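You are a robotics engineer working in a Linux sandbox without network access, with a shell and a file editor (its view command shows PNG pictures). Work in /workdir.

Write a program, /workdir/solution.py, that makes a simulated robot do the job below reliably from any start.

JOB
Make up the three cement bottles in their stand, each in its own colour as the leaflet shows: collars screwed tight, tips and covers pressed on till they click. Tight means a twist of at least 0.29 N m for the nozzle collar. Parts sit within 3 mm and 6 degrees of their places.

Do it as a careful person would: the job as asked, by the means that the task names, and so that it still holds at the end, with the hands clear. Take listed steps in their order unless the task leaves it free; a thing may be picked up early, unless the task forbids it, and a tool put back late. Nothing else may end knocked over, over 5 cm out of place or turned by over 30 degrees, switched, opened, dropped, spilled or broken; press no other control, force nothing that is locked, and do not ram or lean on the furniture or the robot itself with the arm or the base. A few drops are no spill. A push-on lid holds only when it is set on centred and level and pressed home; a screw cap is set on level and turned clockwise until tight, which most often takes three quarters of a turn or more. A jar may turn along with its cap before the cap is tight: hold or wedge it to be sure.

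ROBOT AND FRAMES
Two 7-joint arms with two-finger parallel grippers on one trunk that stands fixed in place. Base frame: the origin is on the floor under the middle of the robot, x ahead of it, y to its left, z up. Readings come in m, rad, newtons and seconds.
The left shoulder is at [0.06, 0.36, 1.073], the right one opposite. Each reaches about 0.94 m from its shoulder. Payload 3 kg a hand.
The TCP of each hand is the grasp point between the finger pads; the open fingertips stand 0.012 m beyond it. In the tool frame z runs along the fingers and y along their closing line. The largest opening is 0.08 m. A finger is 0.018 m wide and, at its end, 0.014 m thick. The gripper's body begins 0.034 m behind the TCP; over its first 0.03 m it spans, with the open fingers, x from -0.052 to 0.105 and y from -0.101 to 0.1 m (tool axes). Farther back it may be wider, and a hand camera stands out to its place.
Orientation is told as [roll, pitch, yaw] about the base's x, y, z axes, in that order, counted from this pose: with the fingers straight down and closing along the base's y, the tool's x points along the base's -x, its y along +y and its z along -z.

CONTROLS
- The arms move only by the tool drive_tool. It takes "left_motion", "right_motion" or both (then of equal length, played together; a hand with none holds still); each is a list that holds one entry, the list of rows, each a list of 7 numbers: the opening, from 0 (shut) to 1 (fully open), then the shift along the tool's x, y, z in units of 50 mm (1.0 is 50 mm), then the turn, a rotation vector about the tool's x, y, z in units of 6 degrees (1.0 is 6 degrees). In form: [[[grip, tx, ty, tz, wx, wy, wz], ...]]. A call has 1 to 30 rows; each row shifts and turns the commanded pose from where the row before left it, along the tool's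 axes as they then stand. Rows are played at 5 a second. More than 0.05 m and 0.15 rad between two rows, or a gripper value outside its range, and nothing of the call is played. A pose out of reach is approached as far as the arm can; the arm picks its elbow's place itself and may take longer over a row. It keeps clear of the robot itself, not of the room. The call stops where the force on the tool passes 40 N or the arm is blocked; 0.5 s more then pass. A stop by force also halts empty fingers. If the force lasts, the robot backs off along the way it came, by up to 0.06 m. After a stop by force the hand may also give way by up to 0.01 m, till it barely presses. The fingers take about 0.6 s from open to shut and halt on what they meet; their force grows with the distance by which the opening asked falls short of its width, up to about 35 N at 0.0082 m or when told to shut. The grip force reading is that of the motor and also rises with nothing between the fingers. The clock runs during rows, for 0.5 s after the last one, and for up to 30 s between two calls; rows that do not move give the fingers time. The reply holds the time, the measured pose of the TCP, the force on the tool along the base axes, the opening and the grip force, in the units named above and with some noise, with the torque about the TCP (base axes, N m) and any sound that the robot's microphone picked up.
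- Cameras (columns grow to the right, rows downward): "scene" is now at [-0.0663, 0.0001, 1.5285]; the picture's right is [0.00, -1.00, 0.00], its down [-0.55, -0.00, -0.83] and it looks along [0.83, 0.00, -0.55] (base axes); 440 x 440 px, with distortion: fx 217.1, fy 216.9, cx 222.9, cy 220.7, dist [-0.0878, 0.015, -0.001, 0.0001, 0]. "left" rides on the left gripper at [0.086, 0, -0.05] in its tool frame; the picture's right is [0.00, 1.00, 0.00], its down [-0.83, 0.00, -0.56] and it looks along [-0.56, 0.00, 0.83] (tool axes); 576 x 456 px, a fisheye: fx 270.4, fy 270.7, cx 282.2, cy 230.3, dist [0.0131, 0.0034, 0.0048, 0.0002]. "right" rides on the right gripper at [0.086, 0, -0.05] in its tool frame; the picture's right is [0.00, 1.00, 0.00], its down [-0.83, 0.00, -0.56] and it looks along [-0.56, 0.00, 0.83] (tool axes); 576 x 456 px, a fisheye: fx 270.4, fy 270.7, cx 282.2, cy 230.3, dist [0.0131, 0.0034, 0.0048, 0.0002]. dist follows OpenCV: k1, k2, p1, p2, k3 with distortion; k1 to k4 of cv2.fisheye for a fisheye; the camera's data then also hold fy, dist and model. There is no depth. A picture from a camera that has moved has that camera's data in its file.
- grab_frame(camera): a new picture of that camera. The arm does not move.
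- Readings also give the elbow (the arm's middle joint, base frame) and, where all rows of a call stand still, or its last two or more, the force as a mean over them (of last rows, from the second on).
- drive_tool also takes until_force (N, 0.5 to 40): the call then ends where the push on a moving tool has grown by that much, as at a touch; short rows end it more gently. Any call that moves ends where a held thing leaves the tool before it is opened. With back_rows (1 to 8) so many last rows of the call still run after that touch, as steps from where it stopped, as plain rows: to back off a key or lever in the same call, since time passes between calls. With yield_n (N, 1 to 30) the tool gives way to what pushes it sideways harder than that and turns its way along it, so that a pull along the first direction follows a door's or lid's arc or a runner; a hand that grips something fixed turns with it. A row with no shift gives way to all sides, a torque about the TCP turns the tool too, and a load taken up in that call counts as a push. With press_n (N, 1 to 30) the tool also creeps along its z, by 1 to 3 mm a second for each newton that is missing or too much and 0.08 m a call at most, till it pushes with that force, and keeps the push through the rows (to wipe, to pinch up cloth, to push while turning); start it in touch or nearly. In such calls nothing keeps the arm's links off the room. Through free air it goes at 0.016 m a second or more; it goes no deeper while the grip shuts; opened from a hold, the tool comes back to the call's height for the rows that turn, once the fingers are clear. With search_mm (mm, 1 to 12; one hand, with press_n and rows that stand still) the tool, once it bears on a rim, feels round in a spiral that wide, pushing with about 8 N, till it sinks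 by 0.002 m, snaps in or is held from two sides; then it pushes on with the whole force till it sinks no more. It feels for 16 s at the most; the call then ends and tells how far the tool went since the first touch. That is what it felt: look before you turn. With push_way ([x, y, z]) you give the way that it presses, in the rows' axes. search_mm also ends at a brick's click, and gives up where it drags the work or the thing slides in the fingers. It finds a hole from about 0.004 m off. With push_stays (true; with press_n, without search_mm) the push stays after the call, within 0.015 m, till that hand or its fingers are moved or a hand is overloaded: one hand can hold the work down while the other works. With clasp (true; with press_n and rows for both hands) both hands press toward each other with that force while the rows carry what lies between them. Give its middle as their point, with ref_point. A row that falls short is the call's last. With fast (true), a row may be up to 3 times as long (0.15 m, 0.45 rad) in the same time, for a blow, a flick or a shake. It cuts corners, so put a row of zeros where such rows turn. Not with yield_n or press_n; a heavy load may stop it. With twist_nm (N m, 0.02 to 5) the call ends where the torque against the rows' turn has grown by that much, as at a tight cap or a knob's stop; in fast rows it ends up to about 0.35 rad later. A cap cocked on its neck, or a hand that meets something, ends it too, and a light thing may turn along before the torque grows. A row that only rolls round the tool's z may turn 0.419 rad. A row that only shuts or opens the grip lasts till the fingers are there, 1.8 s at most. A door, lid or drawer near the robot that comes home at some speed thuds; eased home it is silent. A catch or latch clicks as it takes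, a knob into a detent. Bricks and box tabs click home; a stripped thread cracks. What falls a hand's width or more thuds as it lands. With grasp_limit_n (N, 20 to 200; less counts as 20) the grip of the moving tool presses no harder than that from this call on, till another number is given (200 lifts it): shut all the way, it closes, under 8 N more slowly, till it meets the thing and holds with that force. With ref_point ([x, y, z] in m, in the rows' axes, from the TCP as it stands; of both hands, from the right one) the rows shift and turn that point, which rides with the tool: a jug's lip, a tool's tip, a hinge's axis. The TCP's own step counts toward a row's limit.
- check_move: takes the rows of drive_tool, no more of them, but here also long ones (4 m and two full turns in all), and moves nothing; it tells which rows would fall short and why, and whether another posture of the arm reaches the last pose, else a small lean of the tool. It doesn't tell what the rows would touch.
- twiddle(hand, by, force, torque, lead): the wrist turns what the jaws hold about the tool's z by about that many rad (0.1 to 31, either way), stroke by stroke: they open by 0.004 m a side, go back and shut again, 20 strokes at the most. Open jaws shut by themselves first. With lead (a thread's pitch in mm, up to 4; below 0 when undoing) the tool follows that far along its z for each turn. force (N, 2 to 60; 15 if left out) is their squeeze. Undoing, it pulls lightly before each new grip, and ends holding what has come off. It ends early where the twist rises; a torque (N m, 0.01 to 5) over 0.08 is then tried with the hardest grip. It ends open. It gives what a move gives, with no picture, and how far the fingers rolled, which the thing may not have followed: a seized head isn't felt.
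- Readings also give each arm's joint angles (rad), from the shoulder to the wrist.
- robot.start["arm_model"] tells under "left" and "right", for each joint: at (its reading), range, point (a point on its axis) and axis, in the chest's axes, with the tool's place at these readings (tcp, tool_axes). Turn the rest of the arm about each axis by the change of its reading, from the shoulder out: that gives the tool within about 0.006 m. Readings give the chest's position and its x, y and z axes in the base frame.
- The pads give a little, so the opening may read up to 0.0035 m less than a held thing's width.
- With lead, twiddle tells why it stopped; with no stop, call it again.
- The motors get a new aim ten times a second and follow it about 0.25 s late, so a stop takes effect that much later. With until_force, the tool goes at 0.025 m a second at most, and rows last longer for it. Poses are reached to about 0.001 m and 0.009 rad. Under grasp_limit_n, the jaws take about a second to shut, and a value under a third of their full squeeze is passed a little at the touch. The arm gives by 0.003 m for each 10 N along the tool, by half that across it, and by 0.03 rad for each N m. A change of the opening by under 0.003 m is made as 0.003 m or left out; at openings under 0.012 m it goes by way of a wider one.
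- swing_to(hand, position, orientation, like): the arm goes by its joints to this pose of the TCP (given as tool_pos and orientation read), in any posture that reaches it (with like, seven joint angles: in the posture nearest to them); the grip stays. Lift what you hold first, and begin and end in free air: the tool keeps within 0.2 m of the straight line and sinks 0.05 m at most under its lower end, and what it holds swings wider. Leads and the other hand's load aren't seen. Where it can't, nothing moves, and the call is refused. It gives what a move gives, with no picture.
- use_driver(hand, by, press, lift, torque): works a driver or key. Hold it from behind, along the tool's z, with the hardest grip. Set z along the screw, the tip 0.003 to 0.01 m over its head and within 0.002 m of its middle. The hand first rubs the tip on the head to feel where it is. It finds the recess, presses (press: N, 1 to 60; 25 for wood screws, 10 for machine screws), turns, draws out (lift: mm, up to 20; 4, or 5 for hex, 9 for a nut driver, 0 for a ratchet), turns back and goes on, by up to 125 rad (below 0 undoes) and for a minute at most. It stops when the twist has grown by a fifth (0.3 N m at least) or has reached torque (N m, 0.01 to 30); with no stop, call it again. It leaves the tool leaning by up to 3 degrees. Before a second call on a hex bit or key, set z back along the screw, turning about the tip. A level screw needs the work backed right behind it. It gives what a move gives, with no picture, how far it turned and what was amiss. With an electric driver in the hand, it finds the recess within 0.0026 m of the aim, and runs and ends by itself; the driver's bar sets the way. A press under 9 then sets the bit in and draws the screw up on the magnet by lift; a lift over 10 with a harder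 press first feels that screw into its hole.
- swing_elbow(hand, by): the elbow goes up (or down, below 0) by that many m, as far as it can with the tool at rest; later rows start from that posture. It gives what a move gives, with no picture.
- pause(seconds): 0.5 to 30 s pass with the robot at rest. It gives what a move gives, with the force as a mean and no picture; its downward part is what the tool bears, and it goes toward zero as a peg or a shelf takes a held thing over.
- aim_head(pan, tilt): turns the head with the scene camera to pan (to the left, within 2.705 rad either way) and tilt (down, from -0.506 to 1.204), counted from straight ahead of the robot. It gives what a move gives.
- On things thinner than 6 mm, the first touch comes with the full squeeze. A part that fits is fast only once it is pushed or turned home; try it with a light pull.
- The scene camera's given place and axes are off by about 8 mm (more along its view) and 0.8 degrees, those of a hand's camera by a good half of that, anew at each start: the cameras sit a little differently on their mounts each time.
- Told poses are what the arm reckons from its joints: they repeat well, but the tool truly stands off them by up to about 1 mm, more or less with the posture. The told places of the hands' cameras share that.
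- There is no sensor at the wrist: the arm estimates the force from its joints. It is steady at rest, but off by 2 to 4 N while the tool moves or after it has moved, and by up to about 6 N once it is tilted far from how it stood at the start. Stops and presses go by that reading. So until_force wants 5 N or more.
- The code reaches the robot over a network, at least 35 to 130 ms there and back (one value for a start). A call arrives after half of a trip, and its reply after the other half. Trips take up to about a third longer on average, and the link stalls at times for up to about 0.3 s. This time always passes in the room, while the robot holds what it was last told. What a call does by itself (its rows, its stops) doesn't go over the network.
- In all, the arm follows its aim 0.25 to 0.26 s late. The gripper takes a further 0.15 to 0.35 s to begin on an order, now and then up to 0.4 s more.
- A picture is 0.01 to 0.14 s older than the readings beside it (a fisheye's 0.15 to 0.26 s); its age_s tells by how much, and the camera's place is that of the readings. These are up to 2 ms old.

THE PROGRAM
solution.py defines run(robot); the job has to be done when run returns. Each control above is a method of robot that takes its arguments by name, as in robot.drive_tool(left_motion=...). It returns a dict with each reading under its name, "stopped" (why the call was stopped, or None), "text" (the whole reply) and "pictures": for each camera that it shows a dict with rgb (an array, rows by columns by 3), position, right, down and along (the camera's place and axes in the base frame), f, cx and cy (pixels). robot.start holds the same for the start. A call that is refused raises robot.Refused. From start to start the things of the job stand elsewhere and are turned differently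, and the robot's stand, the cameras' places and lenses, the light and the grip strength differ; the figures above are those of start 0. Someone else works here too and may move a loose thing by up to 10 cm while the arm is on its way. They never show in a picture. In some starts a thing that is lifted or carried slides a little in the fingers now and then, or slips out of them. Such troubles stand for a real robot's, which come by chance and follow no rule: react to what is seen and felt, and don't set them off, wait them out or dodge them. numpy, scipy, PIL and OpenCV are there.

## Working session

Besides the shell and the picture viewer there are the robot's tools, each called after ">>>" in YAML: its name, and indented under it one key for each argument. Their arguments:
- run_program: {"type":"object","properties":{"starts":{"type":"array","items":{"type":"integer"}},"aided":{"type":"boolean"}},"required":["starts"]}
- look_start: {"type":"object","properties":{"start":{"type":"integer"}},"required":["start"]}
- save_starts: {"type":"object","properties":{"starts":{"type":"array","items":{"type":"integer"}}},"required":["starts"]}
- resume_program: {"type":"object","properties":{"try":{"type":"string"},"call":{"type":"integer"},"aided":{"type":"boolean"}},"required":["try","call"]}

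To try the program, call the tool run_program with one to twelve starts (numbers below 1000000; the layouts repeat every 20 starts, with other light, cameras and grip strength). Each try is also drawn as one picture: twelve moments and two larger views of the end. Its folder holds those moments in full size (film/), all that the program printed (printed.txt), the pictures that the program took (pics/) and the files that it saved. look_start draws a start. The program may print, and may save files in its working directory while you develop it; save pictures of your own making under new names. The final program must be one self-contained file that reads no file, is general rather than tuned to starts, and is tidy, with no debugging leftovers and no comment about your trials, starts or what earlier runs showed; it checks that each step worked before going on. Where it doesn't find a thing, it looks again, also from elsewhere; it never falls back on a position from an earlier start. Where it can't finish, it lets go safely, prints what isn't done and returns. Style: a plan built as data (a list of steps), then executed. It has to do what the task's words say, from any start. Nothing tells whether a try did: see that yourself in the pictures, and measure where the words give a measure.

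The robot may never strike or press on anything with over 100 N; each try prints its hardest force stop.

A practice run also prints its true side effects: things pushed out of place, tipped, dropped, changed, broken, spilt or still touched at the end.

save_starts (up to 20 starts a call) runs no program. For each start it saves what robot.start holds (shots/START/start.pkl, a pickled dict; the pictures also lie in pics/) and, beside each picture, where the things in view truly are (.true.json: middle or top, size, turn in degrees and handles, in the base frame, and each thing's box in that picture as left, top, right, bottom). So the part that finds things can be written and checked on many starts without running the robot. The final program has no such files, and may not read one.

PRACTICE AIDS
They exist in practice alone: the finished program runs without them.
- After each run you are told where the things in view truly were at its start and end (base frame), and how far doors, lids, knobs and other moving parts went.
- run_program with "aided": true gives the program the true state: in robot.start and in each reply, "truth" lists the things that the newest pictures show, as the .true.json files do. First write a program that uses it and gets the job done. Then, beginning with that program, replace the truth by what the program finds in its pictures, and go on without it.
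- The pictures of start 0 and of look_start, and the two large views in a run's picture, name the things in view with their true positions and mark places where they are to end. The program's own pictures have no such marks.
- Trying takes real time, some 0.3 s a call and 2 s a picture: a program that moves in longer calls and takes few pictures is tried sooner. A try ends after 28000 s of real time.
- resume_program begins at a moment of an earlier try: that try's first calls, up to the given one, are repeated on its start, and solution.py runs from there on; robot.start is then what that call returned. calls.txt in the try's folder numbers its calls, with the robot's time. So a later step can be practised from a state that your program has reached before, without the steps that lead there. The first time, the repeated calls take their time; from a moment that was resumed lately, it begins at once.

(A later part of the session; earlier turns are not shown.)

```bash
cd /workdir; cat src/e_job.py
```

```text
# ---------------------------------------------------------------- the bench: looking and getting about

Stance = namedtuple('Stance', 'cost hand place axes opening')
Guess = namedtuple('Guess', 'share part foot axes')


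class Bench:
    """What is known of the bench, and the ways to look at it and to move over it."""
    RACK = np.r_[np.mgrid[-74:74:38j, -12:12:7j, 8:8:1j].reshape(3, -1).T, [(x, 0, 14) for x in (-50, 0, 50)]] * MM

    def __init__(self, robot):
        self.link = Link(robot)
        self.left, self.right = self.hands = Hand(self.link, 'left'), Hand(self.link, 'right')
        self.stand, self.parts, self.racks, self.resting_places = None, {}, [], []

    @property
    def board(self):
        return self.stand.top[2] - StandShape.HEIGHT

    def obstacles(self, near, above, *without):
        """Points on the things near a place that stand above some height."""
        things = [self.stand] + [part for part in self.parts.values() if part.foot is not None and part not in without]
        points = np.vstack([thing.surface() for thing in things] + self.racks)
        return np.vstack([points[(length((points - near)[:, :2]) < 0.22) & (points[:, 2] > above)], near + 10 * UP])

    def room(self, hand, place, axes):
        """The free distance round the hand and its load in that pose."""
        boxes = hand.boxes(hand.reading('width'))
        return min(gap(boxes, place, axes, self.obstacles(place, self.board)), lowest(boxes, place, axes) - self.board)

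    def travel(self, hand, place, axes):
        """Up, across and down, just high enough for the hand and its load to pass over everything."""
        start, start_axes = hand.aim, hand.aim_axes
        needed = min(12 * MM, self.room(hand, start, start_axes), self.room(hand, place, axes)) - 1 * MM
        for height in max(start[2], place[2]) + np.arange(20) * 10 * MM:
            ends = [np.r_[end[:2], height] for end in (start, place)]
            if all(self.room(hand, *pose) > needed for pose in hand.path(ends[0], start_axes, ends[1], axes, 15 * MM)):
                break
        if height - start[2] > 5 * MM:
            hand.go(ends[0], start_axes, 20 * MM)
        hand.cruise(ends[1] if height - place[2] > 5 * MM else place, axes)
        if height - place[2] > 5 * MM:
            hand.go(place, axes, 20 * MM)

    def park(self, hand):
        place = np.array([0.52, self.stand.top[1] + 0.41 * hand.sign, self.board + 0.24])
        if hand.is_level:
            hand.go(hand.aim + hand.aim_axes[:, 2] * (0.58 - hand.aim[0]))
            hand.go(np.r_[hand.aim[:2], place[2] + 0.03])
            hand.swing_to(place + 0.03 * UP, FINGERS_DOWN, [0.0, 0.3, 0.0, 1.9, 0.0, 1.0, 0.0])
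        elif length(hand.place - place) > 0.05:
            self.travel(hand, place, FINGERS_DOWN)

    def make_way_for(self, hand):
        for other in self.hands:
            if other is not hand or other.is_level:
                self.park(other)

    def look_both_sides(self, hand, place, axes, back=45 * MM, aside=25 * MM):
        """Two views of what lies at the fingers in that pose, from a little way back."""
        views = []
        for side in sorted((-aside, aside), key=lambda side: length(place + axes[:, 1] * side - hand.place)):
            post = hand.within_reach(place + axes @ [0, side, -back], axes)
            while self.room(hand, post, axes) < 8 * MM:
                post = post + 5 * MM * UP
            self.travel(hand, post, axes)
            views.append(hand.look())
        return views

    def find_stand(self):
        for x, hand, y in product((0.6, 0.68, 0.5), self.hands, (0.14, 0.34)):
            views = []
            for side in (0.05, -0.05):
                hand.go(np.array([x, (y + side) * hand.sign, 1.0]), FINGERS_DOWN)
                views.append(hand.look())
            stand = Stand.find(views)
            if stand:
                return stand
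            hand.go(np.array([0.52, 0.36 * hand.sign, 1.0]), FINGERS_DOWN)
        raise Trouble('the stand is not to be seen')

    def follow_stand(self):
        """Find the stand anew, and move what is built up in it along."""
        for hand in self.hands:
            self.park(hand)
        stand, found = self.stand, self.find_stand()
        spin = found.axes @ stand.axes.T
        for part in self.parts.values():
            if part.state != LOOSE:
                part.foot, part.axes = found.top + spin @ (part.foot - stand.top), spin @ part.axes
        stand.top, stand.axes = found.top, found.axes

    def note_rack(self, kind):
        """Note the rack with three pegs under a row of parts."""
        feet = np.array([part.foot for part in self.parts.values() if part.kind is kind and part.foot is not None])
        if len(feet) == 3:
            row = np.linalg.svd(feet - feet.mean(0))[2][0]
            self.racks.append(np.r_[feet.mean(0)[:2], self.board] + self.RACK @ turn(UP * bearing(row)).T)

    def search(self, views, parts):
        """Tell which part each patch of colour looks most like, and give lost parts the pose of their best patch."""
        built = [part for part in self.parts.values() if part.state != LOOSE]
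        for colour in {part.colour for part in parts}:
            rivals = [part for part in self.parts.values() if part.colour == colour and part.state == LOOSE]
            places = [spot for spot in spots(views, colour) if -10 * MM < spot[2] - self.board < 0.14
                      and all(length(part.surface() - spot).min() > 6 * MM for part in built)]
            guesses = [max((self.guess(views, part, spot) for part in rivals), key=lambda guess: guess.share)
                       for spot in places]
            for share, part, foot, axes in sorted(guesses, key=lambda guess: -guess.share):
                if share > 0.56 and part in parts and part.foot is None:
                    part.foot, part.axes = foot, axes
        for part in parts:
            if part.foot is None and part.base in built:
                seat = part.base.at(part.kind.seat)
                if all(view.frames(seat) for view in views) and part.shown(views, seat, np.eye(3)) > 0.8:
                    part.foot, part.axes = seat, np.eye(3)

    def guess(self, views, part, spot):
        """The likeliest pose of a part at a spot, standing or lying."""
        guesses = [Guess(0.0, part, spot, np.eye(3))]
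        known_elsewhere = part.foot is not None and length(part.middle - spot) > 20 * MM
        for axes in Part.POSES[:None if spot[2] - self.board < 50 * MM else 1]:
            share, foot = lay_on(views, part.shape, part.colour, spot, axes)
            if share > 0.5 and self.could_rest(part, foot, axes):
                guesses.append(Guess(share + 0.03 * axes[2, 2] - 0.15 * known_elsewhere, part, foot, axes))
        return max(guesses, key=lambda guess: guess.share)

    def could_rest(self, part, foot, axes):
        """Whether the pose is one on the bench or over the stand, and not taken by a part that is built in."""
        middle = foot + axes[:, 2] * part.shape.height / 2
        for other in self.parts.values():
            if other.state != LOOSE and other is not part.base and length(other.middle - middle) < 12 * MM:
                return False
        points = foot + part.shape.surface @ axes.T
        if part.kind is BOTTLE and axes[2, 2] > 0.9 and length(foot - part.base.at(0)) < 15 * MM:
            return True
        depths, height = self.stand.depth_of(points), points[:, 2].min() - self.board
        over_stand = self.stand.depth_of(np.r_[middle[:2], self.board]) > -10 * MM
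        return depths.max() < 4 * MM and -14 * MM < height < (0.13 if over_stand else 22 * MM)

    def survey(self, parts):
        """Look over the bench from one place after another till all these parts are found."""
        row = [self.stand.top + [0, y, 0] for y in (-0.3, 0.3, -0.1, 0.1)]
        targets = [part.lost_near for part in parts if part.lost_near is not None] + row
        for (nearer, yaw), target in product(((0.12, 0.0), (0.04, 0.9), (0.04, -0.9), (0.2, 0.0)), targets):
            lost = [part for part in parts if part.foot is None]
            if not lost:
                return
            hand = min((hand for hand in self.hands if not hand.load), key=lambda hand: length(hand.shoulder - target))
            self.make_way_for(hand)
            hand.jaws(hand.OPEN)
            place = np.r_[target[0] - nearer, target[1], self.board + 0.17]
            self.search(self.look_both_sides(hand, place, tool_axes(yaw, 0.1), 0.0, 40 * MM), lost)

    def notice_changes(self, views):
        """Follow loose parts that the views show to be no longer where they were."""
        for part in self.parts.values():
            if part.state == LOOSE and part.foot is not None and all(view.frames(part.foot) for view in views):
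                if part.shown(views, part.foot, part.axes) < 0.2:
                    before, part.foot = part.foot, None
                    self.search(views, [part])
                    if part.foot is None:
                        part.foot = before


# ---------------------------------------------------------------- handling parts

class Handler(Bench):
    """Picking parts up and putting them down."""
    YAWS = np.arange(24) * np.pi / 12
    TILTS, LYING_TILTS = (0, 0.12, 0.25, 0.4, 0.6, -0.2, -0.4), (-1.08, -1.16)
    STEEPEST, SLANT = 0.93, 0.25

    @staticmethod
    def opening_for(part, slack):
        return round(2 * (part.shape.radius + slack), 3)

    @staticmethod
    def best(stances):
        return min((stance for stance in stances if stance and stance.cost < np.inf), key=lambda stance: stance.cost, default=None)

    def stance(self, hand, part, grip, goal, picking):
        """The best pose of a hand that has the part at the goal; grip and goal are each a foot and an axis."""
        foot, axis = goal
        frame = axes_along(axis) if axis[2] < 1 else np.eye(3)
        own = foot + part.shape.surface @ frame.T
        floor = own[:, 2].min() if picking else self.board
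        lean = swing(FINGERS_DOWN @ grip[1], UP)
        if not picking and foot[2] < floor + 2 * MM:
            lean = lean - unit(lean) * np.clip(length(lean) - self.STEEPEST, 0, self.SLANT)
        opening = self.opening_for(part, (10 if picking else 4) * MM)
        boxes, shut = (hand.boxes(width, loaded=False) for width in (opening, 2 * part.shape.radius))
        others = self.obstacles(foot, floor + 4 * MM, part)
        stances = []
        for yaw in self.YAWS:
            axes = frame @ turn(UP * yaw) @ turn(lean) @ FINGERS_DOWN
            place = foot - axes @ grip[0]
            rise = max(0.0, floor + 1.2 * MM - lowest(boxes, place, axes))
            place = place + rise * UP
            strain, too_steep = hand.strain(place, axes), length(swing(axes[:, 2], -UP)) > self.STEEPEST + 0.01
            if strain == np.inf or too_steep or rise > (3 if axis[2] > 0.5 else 7.5) * MM:
                continue
            if picking and (gap(boxes, place, axes, own) < 1.5 * MM or gap(shut, place, axes, others) < 3.5 * MM):
                continue
            room = min(gap(boxes, place + lift, axes, others) for lift in (0, 15 * MM * UP, -20 * MM * axes[:, 2]))
            if room > (2.5 if axis[2] > 0.5 else 6) * MM:
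                stances.append(Stance(strain + max(0.0, 1.5 - room / (10 * MM)), hand, place, axes, opening))
        return self.best(stances)

    def stance_for(self, part, foot):
        """The best stance for taking a part with a grip that can then set it upright with its foot there."""
        height = part.kind.grip if part.stands else max(part.kind.grip, 11.5 * MM)
        start = (part.at(height) - UP * height, UP) if part.stands else (part.foot, part.axes[:, 2])
        stances = []
        for hand, tilt in product(self.hands, self.TILTS if part.stands else self.LYING_TILTS):
            axis = tool_axes(0, tilt).T @ UP
            pick = self.stance(hand, part, (hand.PAD - axis * height, axis), start, True)
            put = pick and self.stance(hand, part, ((start[0] - pick.place) @ pick.axes, axis), (foot, UP), False)
            if put:
                stances.append(pick._replace(cost=pick.cost + put.cost + 2 * abs(tilt - part.kind.tilt)))
        return self.best(stances)

    def stance_above(self, part):
        """The stance with the most room for taking a part with the fingers straight down, however it lies."""
        own, others, stances = part.surface(), self.obstacles(part.foot, self.board, part), []
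        for hand, yaw, shift in product(self.hands, self.YAWS, np.arange(-8, 9, 2) * MM):
            axes = tool_axes(yaw)
            place = part.at(part.kind.grip - 2 * MM) + shift * axes[:, 0]
            local = (own - place) @ axes
            ends = local[:, 1].min(), local[:, 1].max()
            opening = round(ends[1] - ends[0] + 7 * MM, 3)
            place = place + np.mean(ends) * axes[:, 1]
            place[2] = max(place[2] + 12 * MM - min(0.75 * part.shape.radius, 10 * MM), own[:, 2].max() - 30 * MM)
            if opening <= hand.OPEN and hand.strain(place, axes) < np.inf:
                boxes = np.concatenate([hand.boxes(width) for width in (0, opening / 2, opening)])
                room = gap(boxes, place, axes, others[others[:, 2] > place[2] - 12 * MM])
                askew = abs(part.axes[:, 2] @ axes[:, 1])
                cost = (hand.strain(place, axes) + max(0.0, 3 - room / (1.5 * MM)) + abs(shift) / (12 * MM)
                        + askew * (0.5 + 2 * np.sqrt(1 - min(askew, 1) ** 2))
                        + sum(abs(way @ axes[:, 1]) > 0.95 for way in part.tried))
                stances += [Stance(cost, hand, place, axes, opening)] * int(room > 0.5 * MM)
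        return self.best(stances)

    def choose_grasp(self, part):
        """A stance for taking a part: to its base if that can be, else to stand it up, else to get it into the clear."""
        stance = part.stands and self.stance_for(part, part.base.at(part.kind.seat))
        if not stance and not part.tried:
            stance = self.stance_for(part, self.resting_place(part))
        stance = stance or self.stance_above(part)
        if not stance:
            part.lose(part.foot)
            raise Trouble(f'no hand can get at the {part}')
        return stance

    def resting_place(self, part):
        """The clearest place in front of the stand."""
        def merit(place):
            return min(0.07, length(self.obstacles(place, self.board, part) - place).min()) - 0.05 * length(place - self.stand.top)
        return max(self.resting_places, key=merit)

    def look_at_loose(self, part):
        """Take a close look at a loose part; returns the hand that did, if the part is about where it was expected."""
        expected = part.middle
        if part.stands:
            stance = self.choose_grasp(part)
        else:
            place = expected + 12 * MM * UP
            poses = [tool_axes(bearing(part.axes[:, 2]) + side) for side in (-np.pi / 2, np.pi / 2)]
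< truncated lines 269-335 >
...stand.axes)) - np.radians(145))
            cost = hand.strain(place, axes) + max(0.0, 3 - room / (5 * MM)) + 2 * askew
            stances.append(Stance(cost, hand, place, axes, None))
        return self.best(stances)

    def release(self, hand):
        """Take the push off the part, open the fingers and draw back; returns the part."""
        part = hand.load
        hand.go(np.r_[hand.aim[:2], hand.place[2] - 0.5 * MM], step=3 * MM)
        part.foot, part.axes = hand.load_pose
        hand.load = None
        hand.jaws(min(hand.OPEN, round(float(hand.reading('width')) + 9 * MM, 3)))
        hand.go(hand.aim + 40 * MM * UP, step=8 * MM)
        return part

    def set_aside(self, hand):
        """Put the hand's load down in the clear, upright if the grip allows it."""
        spot = self.resting_place(hand.load)
        stance = self.load_stance(hand, spot) or self.lying_stance(hand, spot)
        if not stance:
            raise Trouble(f'there is no place to put the {hand.load} down')
        self.travel(hand, stance.place + 20 * MM * UP, stance.axes)
        hand.go(stance.place - 4 * MM * UP, step=2 * MM, until_force=6)
        part = self.release(hand)
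        part.lose(part.foot)

    def stance_at_mouth(self, hand):
        return self.load_stance(hand, hand.load.base.at(hand.load.kind.mouth))

    def bring(self, part):
        """Fetch a part and hold it centred over its base; one that is awkwardly held is set down and taken anew."""
        for _ in range(5):
            hand = next((hand for hand in self.hands if hand.load is part), None) or self.pick(part)
            stance = self.stance_at_mouth(hand)
            if stance:
                views = self.look_both_sides(hand, stance.place, stance.axes, 30 * MM)
                if not part.base.measure(views):
                    self.follow_stand()
                    raise Trouble(f'the {part.base} was not where it was expected')
                self.check_load(hand, views[-1])
                stance = self.stance_at_mouth(hand)
            if stance:
                self.travel(hand, stance.place + 14 * MM * UP, stance.axes)
                return hand, stance
            self.set_aside(hand)
        raise Trouble(f'the {part} cannot be brought upright')

    def probes(self, hand, stance, spreads):
        """Hold the load over the mouth of its base, then over one spot after another in rings round it."""
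        part = hand.load
        for spread, angle in [(0.0, 0), *product(spreads, (180, 0, 120, 300, 60, 240))]:
            place = stance.place + stance.axes[:, 1] @ turn(UP * np.radians(angle + 90)) * spread
            hand.settle(place + 5 * MM * UP, stance.axes)
            yield place
            hand.go(np.r_[hand.aim[:2], place[2] + 5 * MM], step=3 * MM)
        hand.go(hand.aim + 25 * MM * UP, step=5 * MM)
        self.set_aside(hand)
        raise Trouble(f'the {part} finds no way on to the {part.base}')

    def let_go_on_base(self, hand, stance, tolerance):
        """Release a part and see that it sits on its base."""
        part = self.release(hand)
        part.state = ON_BASE
        seat = part.base.at(part.kind.seat)
        looks = (self.look_both_sides(hand, stance.place, stance.axes, back, back - 10 * MM) for back in (35 * MM, 50 * MM))
        if not any(part.measure(views, 5 * MM) for views in looks):
            part.lose(seat)
            raise Trouble(f'the {part} is not to be seen on the {part.base}')
        if length(part.foot - seat) > tolerance or part.lean > 0.1:
            part.state = LOOSE
            raise Trouble(f'the {part} sits {length(part.foot - seat) / MM:.1f} mm and {np.degrees(part.lean):.0f} degrees off')


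# ---------------------------------------------------------------- the job's steps

class Job(Handler):
    def find_things(self):
        for hand in self.hands:
            hand.go(np.array([0.52, 0.36 * hand.sign, 1.0]), FINGERS_DOWN)
            hand.calibrate()
        self.stand = self.find_stand()
        for colour in COLOURS:
            base = Pocket(self.stand, colour)
            for kind in (BOTTLE, COLLAR, TIP, COVER):
                base = self.parts[kind.name, colour] = Part(kind, colour, base)
        self.resting_places = [self.stand.top + self.stand.axes @ [-0.12, y, -StandShape.HEIGHT] for y in np.arange(-4, 6) * 0.03]
        self.survey(list(self.parts.values()))
        self.note_rack(TIP)
        self.note_rack(COVER)

    def seat_bottle(self, colour):
        bottle = self.parts['bottle', colour]
        hand, stance = self.bring(bottle)
        for place in self.probes(hand, stance, [1.2 * MM, 2.4 * MM]):
            if hand.go(place - 8 * MM * UP, step=2 * MM, until_force=7):
                break
        floor = place - BOTTLE.mouth * UP
        hand.go(floor - 3 * MM * UP, step=3 * MM, until_force=8)
        if hand.place[2] - floor[2] > 3.5 * MM:
            raise Trouble(f'the {bottle} stopped {(hand.place[2] - floor[2]) / MM:.0f} mm short of the floor of its pocket')
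        self.let_go_on_base(hand, stance, 3.5 * MM)
        self.stand.empty.discard(bottle.base.index)

    def set_collar(self, colour):
        hand, stance = self.bring(self.parts['collar', colour])
        hand.settle(stance.place + 5 * MM * UP, stance.axes)
        hand.go(stance.place - 6 * MM * UP, step=2 * MM, until_force=10)
        self.let_go_on_base(hand, stance, 3.5 * MM)

    def run_down_collar(self, colour):
        """Turn a collar stroke by stroke till it sinks no further."""
        collar, hand = self.parts['collar', colour], self.left
        axes = tool_axes(hand.middle_yaw(collar.foot) + hand.TWIST_LIMIT)
        self.make_way_for(hand)
        hand.jaws(self.opening_for(collar, 7 * MM))
        if not collar.measure(self.look_both_sides(hand, collar.at(13.5 * MM), axes)):
            raise Trouble(f'the {collar} is not to be seen on its bottle')
        self.travel(hand, collar.at(13.5 * MM) + 35 * MM * UP, axes)
        if not hand.go(collar.at(14.5 * MM), axes, 5 * MM, until_force=8):
            raise Trouble(f'the hand met something on its way to the {collar}')
        for _ in range(8):
            before = collar.foot[2]
            hand.settle(collar.at(13.5 * MM), axes)
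            hand.jaws(0.0)
            hand.roll(2 * hand.TWIST_LIMIT, 0.21, press_n=10)
            hand.go(hand.aim + 6 * MM * UP, step=3 * MM)
            hand.jaws(self.opening_for(collar, 7 * MM))
            views = [hand.look()]
            hand.roll(-2 * hand.TWIST_LIMIT)
            if not collar.measure(views + [hand.look()], 5 * MM):
                raise Trouble(f'the {collar} is not to be seen on its bottle')
            if before - collar.foot[2] < 1.3 * MM and collar.foot[2] < collar.base.at(COLLAR_HOME + 3 * MM)[2]:
                hand.go(hand.aim + 40 * MM * UP, step=10 * MM)
                collar.state = RUN_DOWN
                return
        raise Trouble(f'the {collar} does not run down its thread')

    def hold_bottle(self, bottle):
        """Take a bottle from the front with the right hand level, just over the stand."""
        hand = self.right
        axes = self.stand.axes @ tool_axes(np.pi, -np.radians(87))
        ahead, aside = self.stand.axes[:, 0], self.stand.axes[:, 1]
        hand.jaws(self.opening_for(bottle, 8 * MM))
        if not hand.is_level:
            self.park(self.left)
            hand.swing_to(bottle.foot - 0.15 * ahead + 0.24 * UP, axes, [0.55, 1.0, 0.02, 1.59, -2.47, 1.0, -0.35])
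        views = []
        for side in (20 * MM, -20 * MM):
            hand.go(bottle.foot - 65 * MM * ahead + side * aside + 65 * MM * UP, axes, 25 * MM)
            views.append(hand.look())
        if not bottle.measure(views):
            raise Trouble(f'the {bottle} is not where it was')
        place = bottle.at(49 * MM) - 8 * MM * ahead
        hand.settle(place - 40 * MM * ahead, axes)
        if not hand.go(place, axes, 5 * MM, until_force=8):
            raise Trouble(f'the hand met something on its way to the {bottle}')
        hand.settle(place, axes)
        hand.jaws(0.0)

    def twist_felt(self):
        return (self.left.reading('wrist_torque')[2] - self.right.reading('wrist_torque')[2]) / 2

    def twist_tight(self, collar, axes):
        """Ratchet a collar with the left hand till both wrists have felt it to be tight in three strokes running."""
        hand, place, peaks = self.left, collar.at(13.5 * MM), []
        while len(peaks) < 3 or min(peaks[-3:]) < 0.32:
            if len(peaks) == 14:
                raise Trouble(f'the {collar} takes a twist of only {np.mean(peaks[-3:]):.2f} N m')
            hand.settle(place, axes)
            rest, twists = self.twist_felt(), []
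            hand.jaws(0.0)
            while len(twists) < 6 and max(twists, default=0) < 0.6:
                hand.roll(np.radians(3))
                twists.append(self.twist_felt() - rest)
            peaks.append(np.mean(sorted(twists)[-2:]))
            hand.roll(-np.radians(1.5))
            hand.jaws(self.opening_for(collar, 4 * MM))
        return np.mean(peaks[-3:])

    def tighten_collar(self, colour):
        collar, hand, holder = self.parts['collar', colour], self.left, self.right
        axes = self.stand.axes @ tool_axes(np.radians(42))
        self.hold_bottle(collar.base)
        self.travel(hand, collar.at(13.5 * MM) + 100 * MM * UP, axes)
        hand.jaws(self.opening_for(collar, 7 * MM))
        hand.settle(collar.at(13.5 * MM) + 90 * MM * UP, axes)
        if not hand.go(collar.at(14.5 * MM), axes, 5 * MM, until_force=8):
            raise Trouble(f'the hand met something on its way to the {collar}')
        if not collar.measure([hand.look()], 5 * MM):
            raise Trouble(f'the {collar} is not between the open fingers')
        print(f'The {collar} took a twist of about {self.twist_tight(collar, axes):.2f} N m.')
        hand.go(hand.aim + 110 * MM * UP, step=15 * MM)
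        holder.jaws(self.opening_for(collar.base, 1 * MM))
        holder.jaws(self.opening_for(collar.base, 8 * MM))
        holder.go(holder.aim - 57 * MM * self.stand.axes[:, 0] + 3 * MM * UP, step=10 * MM)
        collar.state = TIGHT
        if not collar.base.measure([holder.look()]):
            raise Trouble(f'the {collar.base} is not to be seen in its pocket')

    def push(self, hand, place, depth):
        """Aim that far below a pose, leaning against the way that the arm gives; returns how far below it the hand is."""
        outward = unit((place - hand.shoulder) * [1, 1, 0])
        hand.go(place - depth * (UP + 0.12 * outward), step=1.5 * MM, until_force=30)
        return place[2] - hand.place[2]

    def press_home(self, hand, mouth):
        """Push harder and harder for as long as the load keeps going in; returns whether it clicked.

        The arm is a spring, so the distance by which the hand lags behind its aim measures the push.
        """
        travel = hand.load.kind.mouth - hand.load.kind.seat
        if not hand.go(mouth - (travel - 8 * MM) * UP, step=2 * MM, until_force=7):
            return False
        first_bearing = None
        for depth in travel + np.arange(-5, 20, 2) * MM:
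            sunk = self.push(hand, mouth, depth)
            if 'heard: snap' in self.link.reply['text']:
                self.push(hand, mouth, depth + 2 * MM)
                return True
            lag = depth - sunk
            if first_bearing is None and lag > 2 * MM:
                first_bearing = sunk
            on_rim = lag > 7.5 * MM and sunk < min(first_bearing + 0.9 * MM, 8 * MM)
            if on_rim or lag > 14.5 * MM or sunk > travel + 4 * MM:
                break
        return False

    def click_on(self, part):
        hand, stance = self.bring(part)
        for place in self.probes(hand, stance, [1.8 * MM]):
            if self.press_home(hand, place):
                break
        self.let_go_on_base(hand, stance, 5 * MM)

    def fit_tip(self, colour):
        self.click_on(self.parts['tip', colour])

    def fit_cover(self, colour):
        self.click_on(self.parts['cover', colour])

    def back_off(self):
        """After trouble: let go of whatever is not being carried, and get the hands off the work."""
        for hand in self.hands:
            if not hand.load and hand.opening == 0:
                hand.jaws(min(hand.OPEN, round(float(hand.reading('width')) + 10 * MM, 3)))
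            if self.stand and hand.place[2] < self.board + 0.17:
                away = -60 * MM * self.stand.axes[:, 0] if hand.is_level else (110 if self.right.is_level else 35) * MM * UP
                hand.go(hand.place + away, step=8 * MM)

    def clear_hands(self):
        for hand in self.hands:
            if hand.load:
                self.set_aside(hand)
            self.park(hand)


# ---------------------------------------------------------------- the plan

Step = namedtuple('Step', 'words action part state')
STAGES = [
    [('stand the {} bottle in its pocket', Job.seat_bottle, 'bottle', ON_BASE)],
    [('set the {} collar on its bottle', Job.set_collar, 'collar', ON_BASE),
     ('screw the {} collar down', Job.run_down_collar, 'collar', RUN_DOWN)],
    [('tighten the {} collar', Job.tighten_collar, 'collar', TIGHT)],
    [('press the {} tip on', Job.fit_tip, 'tip', ON_BASE)],
    [('press the {} cover on', Job.fit_cover, 'cover', ON_BASE)],
]
PLAN = [Step(words.format(colour), action, (name, colour), state)
        for stage in STAGES for colour in COLOURS for words, action, name, state in stage]
TRIES = 6


def attempt(job, words, action, *arguments):
    """Try an action, and back off if there is trouble; returns whether it worked."""
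    try:
        action(job, *arguments)
        return True
    except Trouble as trouble:
        print(f'{words}: {trouble}')
    if action is not Job.back_off:
        attempt(job, 'back off', Job.back_off)
    return False


def insist(job, words, action):
    return any(attempt(job, words, action) for _ in range(3))


def open_steps(job):
    return [step for step in PLAN if step.part not in job.parts or job.parts[step.part].state < step.state]


def next_step(job, tries):
    """The first open step that is still worth trying and waits for no other on its bottle."""
    firsts = {step.part[1]: step for step in reversed(open_steps(job))}
    return next((step for step in PLAN if step in firsts.values() and tries[step] < TRIES), None)


def run(robot):
    job, tries = Job(robot), Counter()
    if insist(job, 'find the stand and the parts', Job.find_things):
        while step := next_step(job, tries):
            tries[step] += 1
            if not attempt(job, step.words, step.action, step.part[1]) and tries[step] == TRIES:
                insist(job, 'clear the hands', Job.clear_hands)
        insist(job, 'clear the hands', Job.clear_hands)
    undone = [step.words for step in open_steps(job)]
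    print('Not done: ' + '; '.join(undone) if undone else 'All three bottles are made up.')
```

```bash
cd /workdir; sed -n 262,345p src/e_job.py; cat dev/plan_test.py; cat dev/ed.py; cat dev/short.sh
```

```text
        """Take a close look at a loose part; returns the hand that did, if the part is about where it was expected."""
        expected = part.middle
        if part.stands:
            stance = self.choose_grasp(part)
        else:
            place = expected + 12 * MM * UP
            poses = [tool_axes(bearing(part.axes[:, 2]) + side) for side in (-np.pi / 2, np.pi / 2)]
            stance = self.best(Stance(hand.strain(hand.within_reach(place, axes), axes) + length(place - hand.shoulder),
                                      hand, place, axes, hand.OPEN) for hand, axes in product(self.hands, poses))
        self.make_way_for(stance.hand)
        stance.hand.jaws(stance.opening)
        views = self.look_both_sides(stance.hand, stance.place, stance.axes)
        if not (part.measure(views, needed=0.5) if part.stands else part.examine(views)):
            part.lose(expected)
            self.search(views, [part])
            return None
        self.notice_changes(views)
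        return stance.hand if length(part.middle - expected) < 15 * MM else None

    def pick(self, part):
        """Find a part, take it and lift it; returns the hand."""
        for _ in range(4):
            self.survey([part])
            if part.foot is None:
                raise Trouble(f'the {part} is nowhere to be seen')
            witness = self.look_at_loose(part)
            stance = witness and self.choose_grasp(part)
            if stance and (stance.hand is witness or not part.stands):
                self.grasp(part, stance)
                return stance.hand
        raise Trouble(f'the {part} is not where it was seen')

    def grasp(self, part, stance):
        _, hand, place, axes, opening = stance
        self.make_way_for(hand)
        hand.jaws(opening)
        self.travel(hand, place - 45 * MM * axes[:, 2], axes)
        hand.settle(place - 35 * MM * axes[:, 2], axes)
        if part.shown([hand.look()], part.foot, part.axes) < 0.35:
            raise Trouble(f'the {part} is not under the open fingers')
        part.tried.append(axes[:, 1])
        if not hand.go(place + 1 * MM * UP, axes, 4 * MM, until_force=8) or hand.place[2] - place[2] > 3.5 * MM:
            raise Trouble(f'the hand met something on its way to the {part}')
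        if not part.stands and part.shape.radius < 10 * MM:
            hand.go(place - 2.5 * MM * UP, step=1 * MM, until_force=6)
            place = np.r_[place[:2], hand.place[2] + 0.4 * MM]
        hand.settle(place, axes)
        hand.take(part)
        hand.go(hand.aim + 30 * MM * UP, step=6 * MM)
        part.tried.clear()

    def check_load(self, hand, view):
        """See whether the part has slid down or swung in the fingers, and allow for it."""
        part, (known, known_axes) = hand.load, hand.load_pose
        frame = turn(UP * bearing(hand.axes[:, 1]))
        foot, axes, _ = fit([view], [part.shape], part.colour, known, known_axes,
                            [0.5 * MM, part.kind.sway * 20 * MM, 3 * MM, part.kind.sway, 0.05, 0.05], frame)
        if length(foot - known) > 1.5 * MM or length(axes[:, 2] - known_axes[:, 2]) > 0.05:
            hand.load_foot, hand.load_axes = (foot - hand.place) @ hand.axes, hand.axes.T @ axes

    def load_stance(self, hand, foot):
        """The best stance for setting the hand's load upright with its foot there, if there is one."""
        return self.stance(hand, hand.load, (hand.load_foot, hand.load_axes[:, 2]), (foot, UP), False)

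    def lying_stance(self, hand, spot):
        """The best stance for laying the hand's load on a spot with its top slantwise to the robot, ready to be stood up."""
        stances = []
        for axes in map(tool_axes, self.YAWS):
            axis = axes @ hand.load_axes[:, 2]
            place = spot - axes @ hand.load_foot - axis * hand.load.shape.height / 2
            boxes = hand.boxes(hand.reading('width') + 8 * MM)
            place[2] += self.board + 1 * MM - lowest(boxes, place, axes)
            room = gap(boxes, place, axes, self.obstacles(place, self.board))
            askew = abs(abs(bearing(axis @ self.stand.axes)) - np.radians(145))
            cost = hand.strain(place, axes) + max(0.0, 3 - room / (5 * MM)) + 2 * askew
            stances.append(Stance(cost, hand, place, axes, None))
        return self.best(stances)

    def release(self, hand):
        """Take the push off the part, open the fingers and draw back; returns the part."""
        part = hand.load
        hand.go(np.r_[hand.aim[:2], hand.place[2] - 0.5 * MM], step=3 * MM)
        part.foot, part.axes = hand.load_pose
        hand.load = None
exec(open('/workdir/dev/search_all.py').read().split("if __name__")[0])
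st=pickle.load(open('/workdir/shots/0/start.pkl','rb'))
class Rb: start=st
HOME={('bottle','blue'):(720,385,728),('bottle','green'):(810,330,728),('bottle','yellow'):(810,435,728),('collar','green'):(830,-185,728),('collar','yellow'):(830,-245,728),('collar','blue'):(830,-305,728),
('tip','yellow'):(750,-185,736),('tip','blue'):(750,-235,736),('tip','green'):(750,-285,736),('cover','yellow'):(680,-185,736),('cover','green'):(680,-235,736),('cover','blue'):(680,-285,736)}
def job(upto=None):
    j=Job(Rb); b=bench(); j.stand,j.parts=b.stand,b.parts
    for k,p in j.parts.items(): p.foot=np.array(HOME[k])*MM
    j.note_rack(TIP); j.note_rack(COVER)
    j.resting_places=[j.stand.top + j.stand.axes @ [-0.12, y, -StandShape.HEIGHT] for y in np.arange(-4, 6) * 0.03]
    for k in (BOTTLE,COLLAR,TIP,COVER):
        if k is upto: break
        for p in j.parts.values():
            if p.kind is k: p.foot=p.base.at(COLLAR_HOME if k is COLLAR else k.seat); p.state=ON_BASE
    return j
def desc(j,part,s):
    if not s: return 'NONE'
    p=s.hand.posture(s.place,s.axes)
    return f"{s.hand.side[0]} c {s.cost:.2f} yaw {np.degrees(p[6]):.0f} lean {np.degrees(length(p[3:6])):.0f} bend {s.hand.wrist_bend(s.place,s.axes):.2f} z {(s.place[2]-.728)/MM:.1f}"+(f" open {s.opening/MM:.0f} askew {abs(part.axes[:,2]@s.axes[:,1]):.2f}" if s.opening else '')
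def chain(j,part):
    out=[]
    for _ in range(4):
        try: s=j.choose_grasp(part)
        except Trouble as t: return out+['FAIL']
        out.append(desc(j,part,s)); h=s.hand
        j.link.reply=dict(j.link.reply); j.link.reply[h.side+'_tool_pos']=s.place; j.link.reply[h.side+'_orientation']=Rotation.from_matrix(s.axes@FINGERS_DOWN).as_euler('xyz')
        h.jaws=lambda o:None; h.take(part); j.link.reply[h.side+'_width']=np.ptp((h.load_foot+part.shape.surface@h.load_axes.T)[:,1])
        m=j.stance_at_mouth(h)
        if m: h.load=None; return out+['base '+desc(j,part,m._replace(opening=None))]
        spot=j.resting_place(part); u=j.load_stance(h,spot); m=u or j.lying_stance(h,spot)
        if not m: return out+['NOPLACE']
        ax=m.axes@h.load_axes[:,2]; out.append(('up ' if u else f'lay {np.degrees(bearing(ax)):.0f} ')+f'y {spot[1]/MM:.0f} '+desc(j,part,m._replace(opening=None))+(f' slant {np.degrees(length(swing(UP,ax))):.0f}' if u else ''))
        h.load=None
        if u: part.foot,part.axes=spot,np.eye(3)
        else: ax=unit(ax*[1,1,0]); part.foot,part.axes=spot-ax*part.shape.height/2+UP*part.shape.radius,axes_along(ax)
    return out+['LOOP']
if __name__=='__main__':
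    for k in HOME if len(sys.argv)>1 else ():
        j=job(globals()[k[0].upper()]); t=time.time(); print(k,' | '.join(chain(j,j.parts[k])),round(time.time()-t,1))
    for k in (('tip','blue'),('cover','blue'),('collar','blue'),('bottle','blue')):
      for d in (30,120,200):
        j=job(globals()[k[0].upper()]); p=j.parts[k]; ax=turn(UP*np.radians(d))[:,0]
        mid=np.array({'tip':(715,-230,728),'cover':(715,-230,728),'collar':(800,-280,728),'bottle':(720,380,728)}[k[0]])*MM+UP*p.shape.radius
        p.foot,p.axes=mid-ax*p.shape.height/2,axes_along(ax); t=time.time()
        print(k,d,' | '.join(chain(j,p)),round(time.time()-t,1))
def sub(path, old, new):
    s=open(path).read(); assert s.count(old)==1, (path, old[:60], s.count(old)); open(path,'w').write(s.replace(old,new))
def between(path, a, b, new):
    s=open(path).read(); assert s.count(a)==1 and s.count(b)>=1, (a,b,s.count(a)); i=s.index(a); j=s.index(b,i); open(path,'w').write(s[:i]+new+s[j:])
H,V,C,D,J,A='src/a_head.py','src/b_vision.py','src/c_arm.py','src/d_things.py','src/e_job.py','dev/addon.py'
#!/bin/bash
sed -e 's/stopped in row \([0-9]*\) ([a-z]* hand): the force on the tool changed.*\[\]/TOUCH \1/' -e "s/('\(yello\|green\|blue-\)', \[[^]]*\], \([0-9]*\)), //" -e 's/drive_tool //' | awk '/^ *push/ {if (n++<1) print; next} {n=0; print}' | cut -c1-190
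```

```bash
cd /workdir; cat dev/addon.py; cat dev/x_cling2.py; cat dev/x_drop3.py; ls runs | tail -30
```

```text
# ======================= development logging (not part of the final program)
import pickle, time, traceback
np.set_printoptions(suppress=True, precision=1, linewidth=220)
_T = {'truth': [], 'n': 0, 't0': time.time(), 'job': None, 'calls': 0, 'last': {}}
_NAMES = {'bottle': 'banded', 'collar': 'collar', 'tip': 'dispensing', 'cover': 'cover'}
_LOG = []
import builtins
_file = open('log.txt', 'w', buffering=1)
_trace = open('trace.txt', 'w', buffering=1)
def log(*a): builtins.print(*a, file=_file)
def print(*a): log(*a); builtins.print(*a)
def _truth(part, foot, axis):
    mid = foot + axis * part.shape.height / 2
    c = [t for t in _T['truth'] if _NAMES[part.kind.name] in t['name']]
    if not c: return ''
    t = min(c, key=lambda t: length(np.array(t['centre']) - mid))
    return f"err {(mid - t['centre']) / MM} tilt {np.degrees(length(swing(UP, axis))):.1f}/{t['tilt']} yaw {t['yaw']}"
def _look(self):
    self.link.call('pause', seconds=0.5)
    rep = self.link.robot.grab_frame(camera=self.side); _T['calls'] += 1
    picture = rep['pictures'][self.side]
    _T['truth'] = rep.get('truth') or []
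    v = View(picture, self.place + self.axes @ self.lens, self.axes @ self.lens_axes)
    v.number = _T['calls']
    _LOG.append(dict(n=v.number, side=self.side, origin=v.origin, axes=v.axes, place=self.place, tool=self.axes, width=float(self.reading('width')),
                     cam={k: picture[k] for k in ('f', 'fy', 'cx', 'cy', 'dist')}, truth=_T['truth'], load=self.load and (str(self.load), self.load_foot.copy(), self.load_axes.copy())))
    return v
Hand.look = _look
_call0 = Link.call
def _call(self, control, **a):
    _T['calls'] += 1
    rep = _call0(self, control, **a)
    _T['truth'] = rep.get('truth') or _T['truth']
    for side in ('left', 'right'):
        if f'{side}_motion' in a or a.get('hand') == side:
            h = Hand.__new__(Hand); h.link, h.side, h.sign = self, side, 1 if side == 'left' else -1; h.shoulder = np.array([0.06, 0.36 * h.sign, 1.073])
            p = h.posture(h.place, h.axes)
            builtins.print(f"#{_T['calls']} t {rep['time_s']:.1f} {a.get('like') and np.round(a['like'], 2).tolist() or ''} {side} rows {len(a.get(side + '_motion', [[]])[0])} at {np.round(h.place / MM).astype(int).tolist()} yaw {np.degrees(p[6]):.0f} lean {np.round(np.degrees(p[3:5])).astype(int).tolist()} w {h.reading('width') / MM:.1f} q {np.round(h.reading('joint angles'), 2).tolist()} elbow {np.round(h.reading('elbow'), 2).tolist()} F {h.reading('contact_force')} {(rep['stopped'] or '')[:70]}", file=_trace)
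    extra = [l[:110] for l in rep['text'].split('\n') if not l.startswith(('left', 'right', 'chest', 'head', 'time_s')) and l.strip()]
    if rep['stopped'] or any('heard' in l for l in extra): log(f"   #{_T['calls']} {control}", (rep['stopped'] or '')[:90], [l for l in extra if not l.startswith('stopped')])
    elif 'search_mm' in a: log(f"   #{_T['calls']} search", rep['text'].split('time_s')[0][:400], extra)
    return rep
Link.call = _call
_fit0 = fit
def fit(*a, **k):
    r = _fit0(*a, **k); _T['fit'] = r; return r
_measure0 = Part.measure
def _measure(self, views, *a, **k):
    before = self.foot
    ok = _measure0(self, views, *a, **k)
    foot, axes, m = _T['fit']
    log(f"   #{views[-1].number} {self} {'ok' if ok else 'NO'} {foot / MM} moved {length(foot - before) / MM:.1f} m {m:.2f} sh {self.shown(views, foot, axes):.2f}", _truth(self, foot, axes[:, 2]))
    return ok
Part.measure = _measure
_smeasure0 = Stand.measure
def _smeasure(self, views, *a):
    ok = _smeasure0(self, views, *a); top, axes, m = _T['fit']
    log(f"   #{views[-1].number} stand {'ok' if ok else 'NO'} {top / MM} yaw {np.degrees(turn_of(axes)[2]):.1f} m {m:.2f}", [(t['centre'], t['yaw']) for t in _T['truth'] if t['name'] == 'bottle stand'])
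    return ok
Stand.measure = _smeasure
_check0 = Handler.check_load
def _check(self, hand, view):
    part = hand.load; f0, a0 = hand.load_foot, hand.load_axes
    _check0(self, hand, view); r = hand.load_foot is not f0
    foot, axes, m = _T['fit']
    f1, a1 = (foot - hand.place) @ hand.axes, hand.axes.T @ axes
    log(f"   #{view.number} load {r} d {(f1 - f0) / MM} rot {np.degrees(swing(a0[:, 2], a1[:, 2]))} m {m:.2f} sh {part.shown([view], foot, axes):.2f} w {hand.reading('width') / MM:.1f} | prior", _truth(part, hand.place + hand.axes @ f0, hand.axes @ a0[:, 2]), '| fit', _truth(part, foot, axes[:, 2]))
    return r
Handler.check_load = _check
_choose0 = Handler.choose_grasp
def _choose(self, part):
    t = time.process_time(); st = _choose0(self, part); hand = st.hand
    p = hand.posture(st.place, st.axes)
    log(f"   grasp {part} {hand.side} cost {st.cost:.2f} yaw {np.degrees(p[6]):.0f} lean {np.degrees(length(p[3:6])):.0f} cam {st.axes[2, 0]:.2f} bend {hand.wrist_bend(st.place, st.axes):.2f} open {st.opening / MM:.0f} askew {abs(part.axes[:, 2] @ st.axes[:, 1]):.2f} cpu {time.process_time() - t:.1f}")
    return st
Handler.choose_grasp = _choose
_examine0 = Part.examine
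def _examine(self, views):
    ok = _examine0(self, views)
    log(f"   #{views[-1].number} examine {self} {ok} {self.middle / MM} dir {np.degrees(bearing(self.axes[:, 2])):.0f}", _truth(self, self.foot, self.axes[:, 2]))
    return ok
Part.examine = _examine
_release0 = Handler.release
def _release(self, hand):
    p = hand.posture(hand.place, hand.axes)
    log(f"   #{_T['calls']} release {hand.load} at {hand.place / MM} yaw {np.degrees(p[6]):.0f} lean {np.degrees(length(p[3:6])):.0f} w {hand.reading('width') / MM:.1f} bend {hand.wrist_bend(hand.place, hand.axes):.2f} q {np.round(hand.reading('joint angles'), 1).tolist()}", _truth(hand.load, hand.load_pose[0], hand.load_pose[1][:, 2]))
    return _release0(self, hand)
Handler.release = _release
_search0 = Bench.search
def _search(self, views, parts):
    t = time.process_time(); _search0(self, views, parts)
    log(f"   #{views[-1].number} search cpu {time.process_time() - t:.1f}")
    for p in parts:
        if p.foot is not None: log(f"      found {p} {p.foot / MM} iou {np.mean([v.match(p.shape, p.colour, p.foot, p.axes).overlap for v in views]):.2f}", _truth(p, p.foot, p.axes[:, 2]))
        elif len(parts) < 3: log(f"      not found {p}", [(t['centre'], t['tilt'], t['yaw']) for t in _T['truth'] if _NAMES[p.kind.name] in t['name']])
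Bench.search = _search
_push0 = Job.push
def _push(self, hand, place, depth):
    f = _push0(self, hand, place, depth)
    tr = [(t['name'][:5], t['centre'], t['tilt']) for t in self.link.reply.get('truth') or [] if 'stand' not in t['name'] and 'board' not in t['name'] and length((np.array(t['centre']) - hand.place)[:2]) < 0.015]
    log(f"      push {depth / MM:.0f} at {(hand.place - place) / MM} F {hand.reading('contact_force')}", [(a, b[:2], c) for a, b, c in tr[-2:]])
    return f
Job.push = _push
_roll0 = Hand.roll
def _roll(self, angle, *a, **k):
    _roll0(self, angle, *a, **k)
    if abs(angle) < 0.1:
        o = _T['job'].right
        tr = [(t['name'][:3], t['yaw']) for t in self.link.reply.get('truth') or [] if ('banded' in t['name'] or 'collar' in t['name']) and length((np.array(t['centre']) - self.place)[:2]) < 0.01]
        log(f"      twist {np.degrees(angle):.0f} {tr} L {self.reading('wrist_torque')[2]:.2f} R {o.reading('wrist_torque')[2]:.2f} lag {np.degrees(turn_of(self.axes @ self.aim_axes.T)[2]):.1f} FL {self.reading('contact_force')} FR {o.reading('contact_force')}")
Hand.roll = _roll
_STATES = []
def _state(job):
    import copy
    return copy.deepcopy(dict(racks=job.racks, rest=job.resting_places, stand=job.stand and dict(job.stand.__dict__),
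        parts={k: {a: b for a, b in p.__dict__.items() if a not in ('kind', 'base')} for k, p in job.parts.items()},
        hands=[{a: (b and (b.kind.name, b.colour)) if a == 'load' else b for a, b in h.__dict__.items() if a != 'link'} for h in job.hands]))
if RESUME:
    import base64
    _words, _T['calls'], _S = pickle.loads(base64.b64decode(RESUME))
    Job.find_things = lambda self: None
    _init0 = Bench.__init__
    def _init(self, robot):
        _init0(self, robot)
        self.stand = Stand(_S['stand']['top'], 0.0); self.stand.__dict__.update(_S['stand'])
        for colour in COLOURS:
            base = Pocket(self.stand, colour)
            for kind in (BOTTLE, COLLAR, TIP, COVER):
                base = self.parts[kind.name, colour] = Part(kind, colour, base)
                base.__dict__.update(_S['parts'][kind.name, colour])
        self.racks, self.resting_places = _S['racks'], _S['rest']
        for h, d in zip(self.hands, _S['hands']):
            h.__dict__.update(d); h.load = h.load and self.parts[h.load]
    Bench.__init__ = _init
_attempt0 = attempt
def attempt(job, words, action, *a):
    _T['job'] = job
    log(f"== #{_T['calls']} t={job.link.reply['time_s']:.0f} real {time.time() - _T['t0']:.0f} cpu {time.process_time():.0f}: {words}")
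    if STOP_AT and words.startswith(STOP_AT): raise StopIteration
    _STATES.append((words, _T['calls'], _state(job)))
    return _attempt0(job, words, action, *a)
_run0 = run
def run(robot):
    import os
    globals()['robot'] = robot; exec(EXTRA, globals())
    try: _run0(robot)
    except StopIteration: pass
    except Exception: traceback.print_exc()
    pickle.dump(_LOG, open('views.pkl', 'wb')); pickle.dump(_STATES, open('states.pkl', 'wb'))
import random
rnd = random.Random(int(abs(robot.start['left_tool_pos'][0]) * 1e6))
def _true(job, part, near):
    r = [t for t in job.link.reply.get('truth') or [] if _NAMES[part.kind.name] in t['name']]
    t = min(r, key=lambda t: length(np.array(t['centre']) - near)); return np.array(t['centre']), t['tilt'], t['yaw']
def cling(job, part, where, count):
    hand = job.left if part.kind is BOTTLE or part.state != LOOSE else job.right
    job.make_way_for(hand)
    bottle = part.kind is BOTTLE
    dia = 2 * part.shape.radius; wide = round(dia + (0.024 if bottle else 0.014), 3)
    tilt = 0.0 if part.kind in (BOTTLE, COLLAR) else 0.4
    mid_yaw = -0.4 if hand is job.left else (0.0 if part.kind is TIP else 1.57)
    h = 13.5 * MM if part.kind is COLLAR else part.kind.grip + 4 * MM
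    hand.jaws(wide); job.travel(hand, part.at(h) + 40 * MM * UP, tool_axes(mid_yaw, tilt)); hand.look()
    c0 = _true(job, part, part.middle)[0]; place0 = part.at(h); again = 0
    if tilt: place0 = part.at(part.kind.grip) - tool_axes(mid_yaw, tilt) @ hand.PAD
    for n in range(count):
        c, t, yaw = _true(job, part, c0)
        if t > 20 or c[2] - c0[2] > 0.008: log('GIVE UP', c, t); break
        if not again: dyaw, dt, dp = rnd.uniform(-0.4, 0.4) * (1 if not tilt else 0.3), rnd.uniform(-0.015, 0.015), np.array([rnd.uniform(-1, 1) for _ in range(3)]) * 0.6 * MM
        axes = tool_axes(mid_yaw + dyaw, tilt + dt); place = place0 + dp + (c - c0) * [1, 1, 0] * (where == 'board')
        hand.go(place, axes, 10 * MM)
        hand.jaws(0.0)
        k = _true(job, part, c0)[0]
        hand.follow([(hand.aim + 2 * MM * UP, hand.aim_axes), (hand.aim + 2 * MM * UP, hand.aim_axes), (hand.aim, hand.aim_axes)])
        hand.jaws(round(dia + 0.008, 3)); a = _true(job, part, c0)
        clung = (length(a[0] - k) > 0.0025 or a[1] >= 3)
        if clung and bottle:
            hand.go(hand.aim - 4 * MM * UP, step=2 * MM); a2 = _true(job, part, c0)
            hand.jaws(wide); b = _true(job, part, c0)
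            hand.go(hand.aim + 19 * MM * UP, step=5 * MM); d = _true(job, part, c0)
            log(f"CYCLE {part.kind.name} {where} CLING", *[f"{np.round((x[0] - k) / MM).astype(int).tolist()}/{x[1]}" for x in (a, a2, b, d)])
        else:
            log(f"CYCLE {part.kind.name} {where} {'CLING' if clung else 'free'} {np.round((a[0] - k) / MM).astype(int).tolist()}/{a[1]}")
            hand.jaws(wide)
        again = (again + 1) % 4 if clung else 0
    hand.go(hand.aim + 60 * MM * UP, step=10 * MM)
    if where == 'board': part.lose(part.foot)
def drop(job, part):
    hand = next((h for h in job.hands if h.load is part), None) or job.pick(part)
    spot = job.stand.top + [-0.09 + rnd.uniform(-0.01, 0.01), rnd.uniform(-0.14, 0.0), 0.06]
    yaw = rnd.uniform(0.6, 2.4) if hand is job.right else rnd.uniform(-2.4, -0.8)
    job.travel(hand, spot, tool_axes(yaw, -0.8)); hand.go(spot - 0.06 * UP)
    hand.load = None; hand.jaws(0.04); hand.go(spot)
    log(f"DROP {part}"); part.lose(hand.place)
def recover(job, part):
    for _ in range(5):
        hand = next((h for h in job.hands if h.load is part), None) or job.pick(part)
        if job.stance_at_mouth(hand): log('RECOVERED'); return
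        job.set_aside(hand)
    raise Trouble('not upright')
def _run0(robot):
    job = Job(robot)
    attempt(job, 'find', Job.find_things)
    P = job.parts
    attempt(job, 'cling', cling, P['bottle', 'blue'], 'board', 30)
    if attempt(job, 'seat', Job.seat_bottle, 'green'):
        attempt(job, 'cling', cling, P['bottle', 'green'], 'pocket', 30)
        if attempt(job, 'collar', Job.set_collar, 'green'): attempt(job, 'cling', cling, P['collar', 'green'], 'neck', 15)
    for kind, count in (('tip', 4),):
        part = job.parts[kind, rnd.choice(list(COLOURS))]
        fake = Part(part.base.kind, part.colour, None); fake.foot = job.stand.top + [0, 0.075, 0.044]; part.base = fake
        for n in range(count):
            attempt(job, 'drop', drop, part)
            if not any(attempt(job, 'recover', recover, part) for _ in range(3)): break
        attempt(job, 'clear', Job.clear_hands)
import random
rnd = random.Random(int(abs(robot.start['left_tool_pos'][0]) * 1e6))
_which = {rnd.choice(list(COLOURS)) + ' tip', rnd.choice(list(COLOURS)) + ' cover'}
_dropped = set()
_grasp0 = Handler.grasp
def _grasp(self, part, stance):
    _grasp0(self, part, stance)
    hand = stance.hand
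    if str(part) in _which and str(part) not in _dropped:
        _dropped.add(str(part))
        h = rnd.uniform(0.0, 0.06)
        hand.go(hand.aim + h * UP, step=20 * MM)
        load, hand.load, hand.opening = hand.load, None, 0.04
        a = rnd.uniform(0, 6.28); v = [0.12 * np.cos(a), 0.12 * np.sin(a), -0.1, 0, 0, 0]
        hand.drive([v] * 4); hand.aim, hand.aim_axes = hand.place, hand.axes
        log(f"DROP {part} from {30 + h / MM:.0f}")
        hand.load = load
        hand.jaws(0.0)
Handler.grasp = _grasp
039_start42
039_start43
040_start28
040_start29
040_start30
040_start31
040_start32
040_start33
040_start34
040_start35
040_start36
040_start37
040_start38
040_start39
041_start37
042_start37
043_start20
043_start21
043_start22
043_start23
043_start24
043_start25
043_start29
043_start37
044_start20
044_start21
044_start22
044_start23
044_start24
044_start25
```

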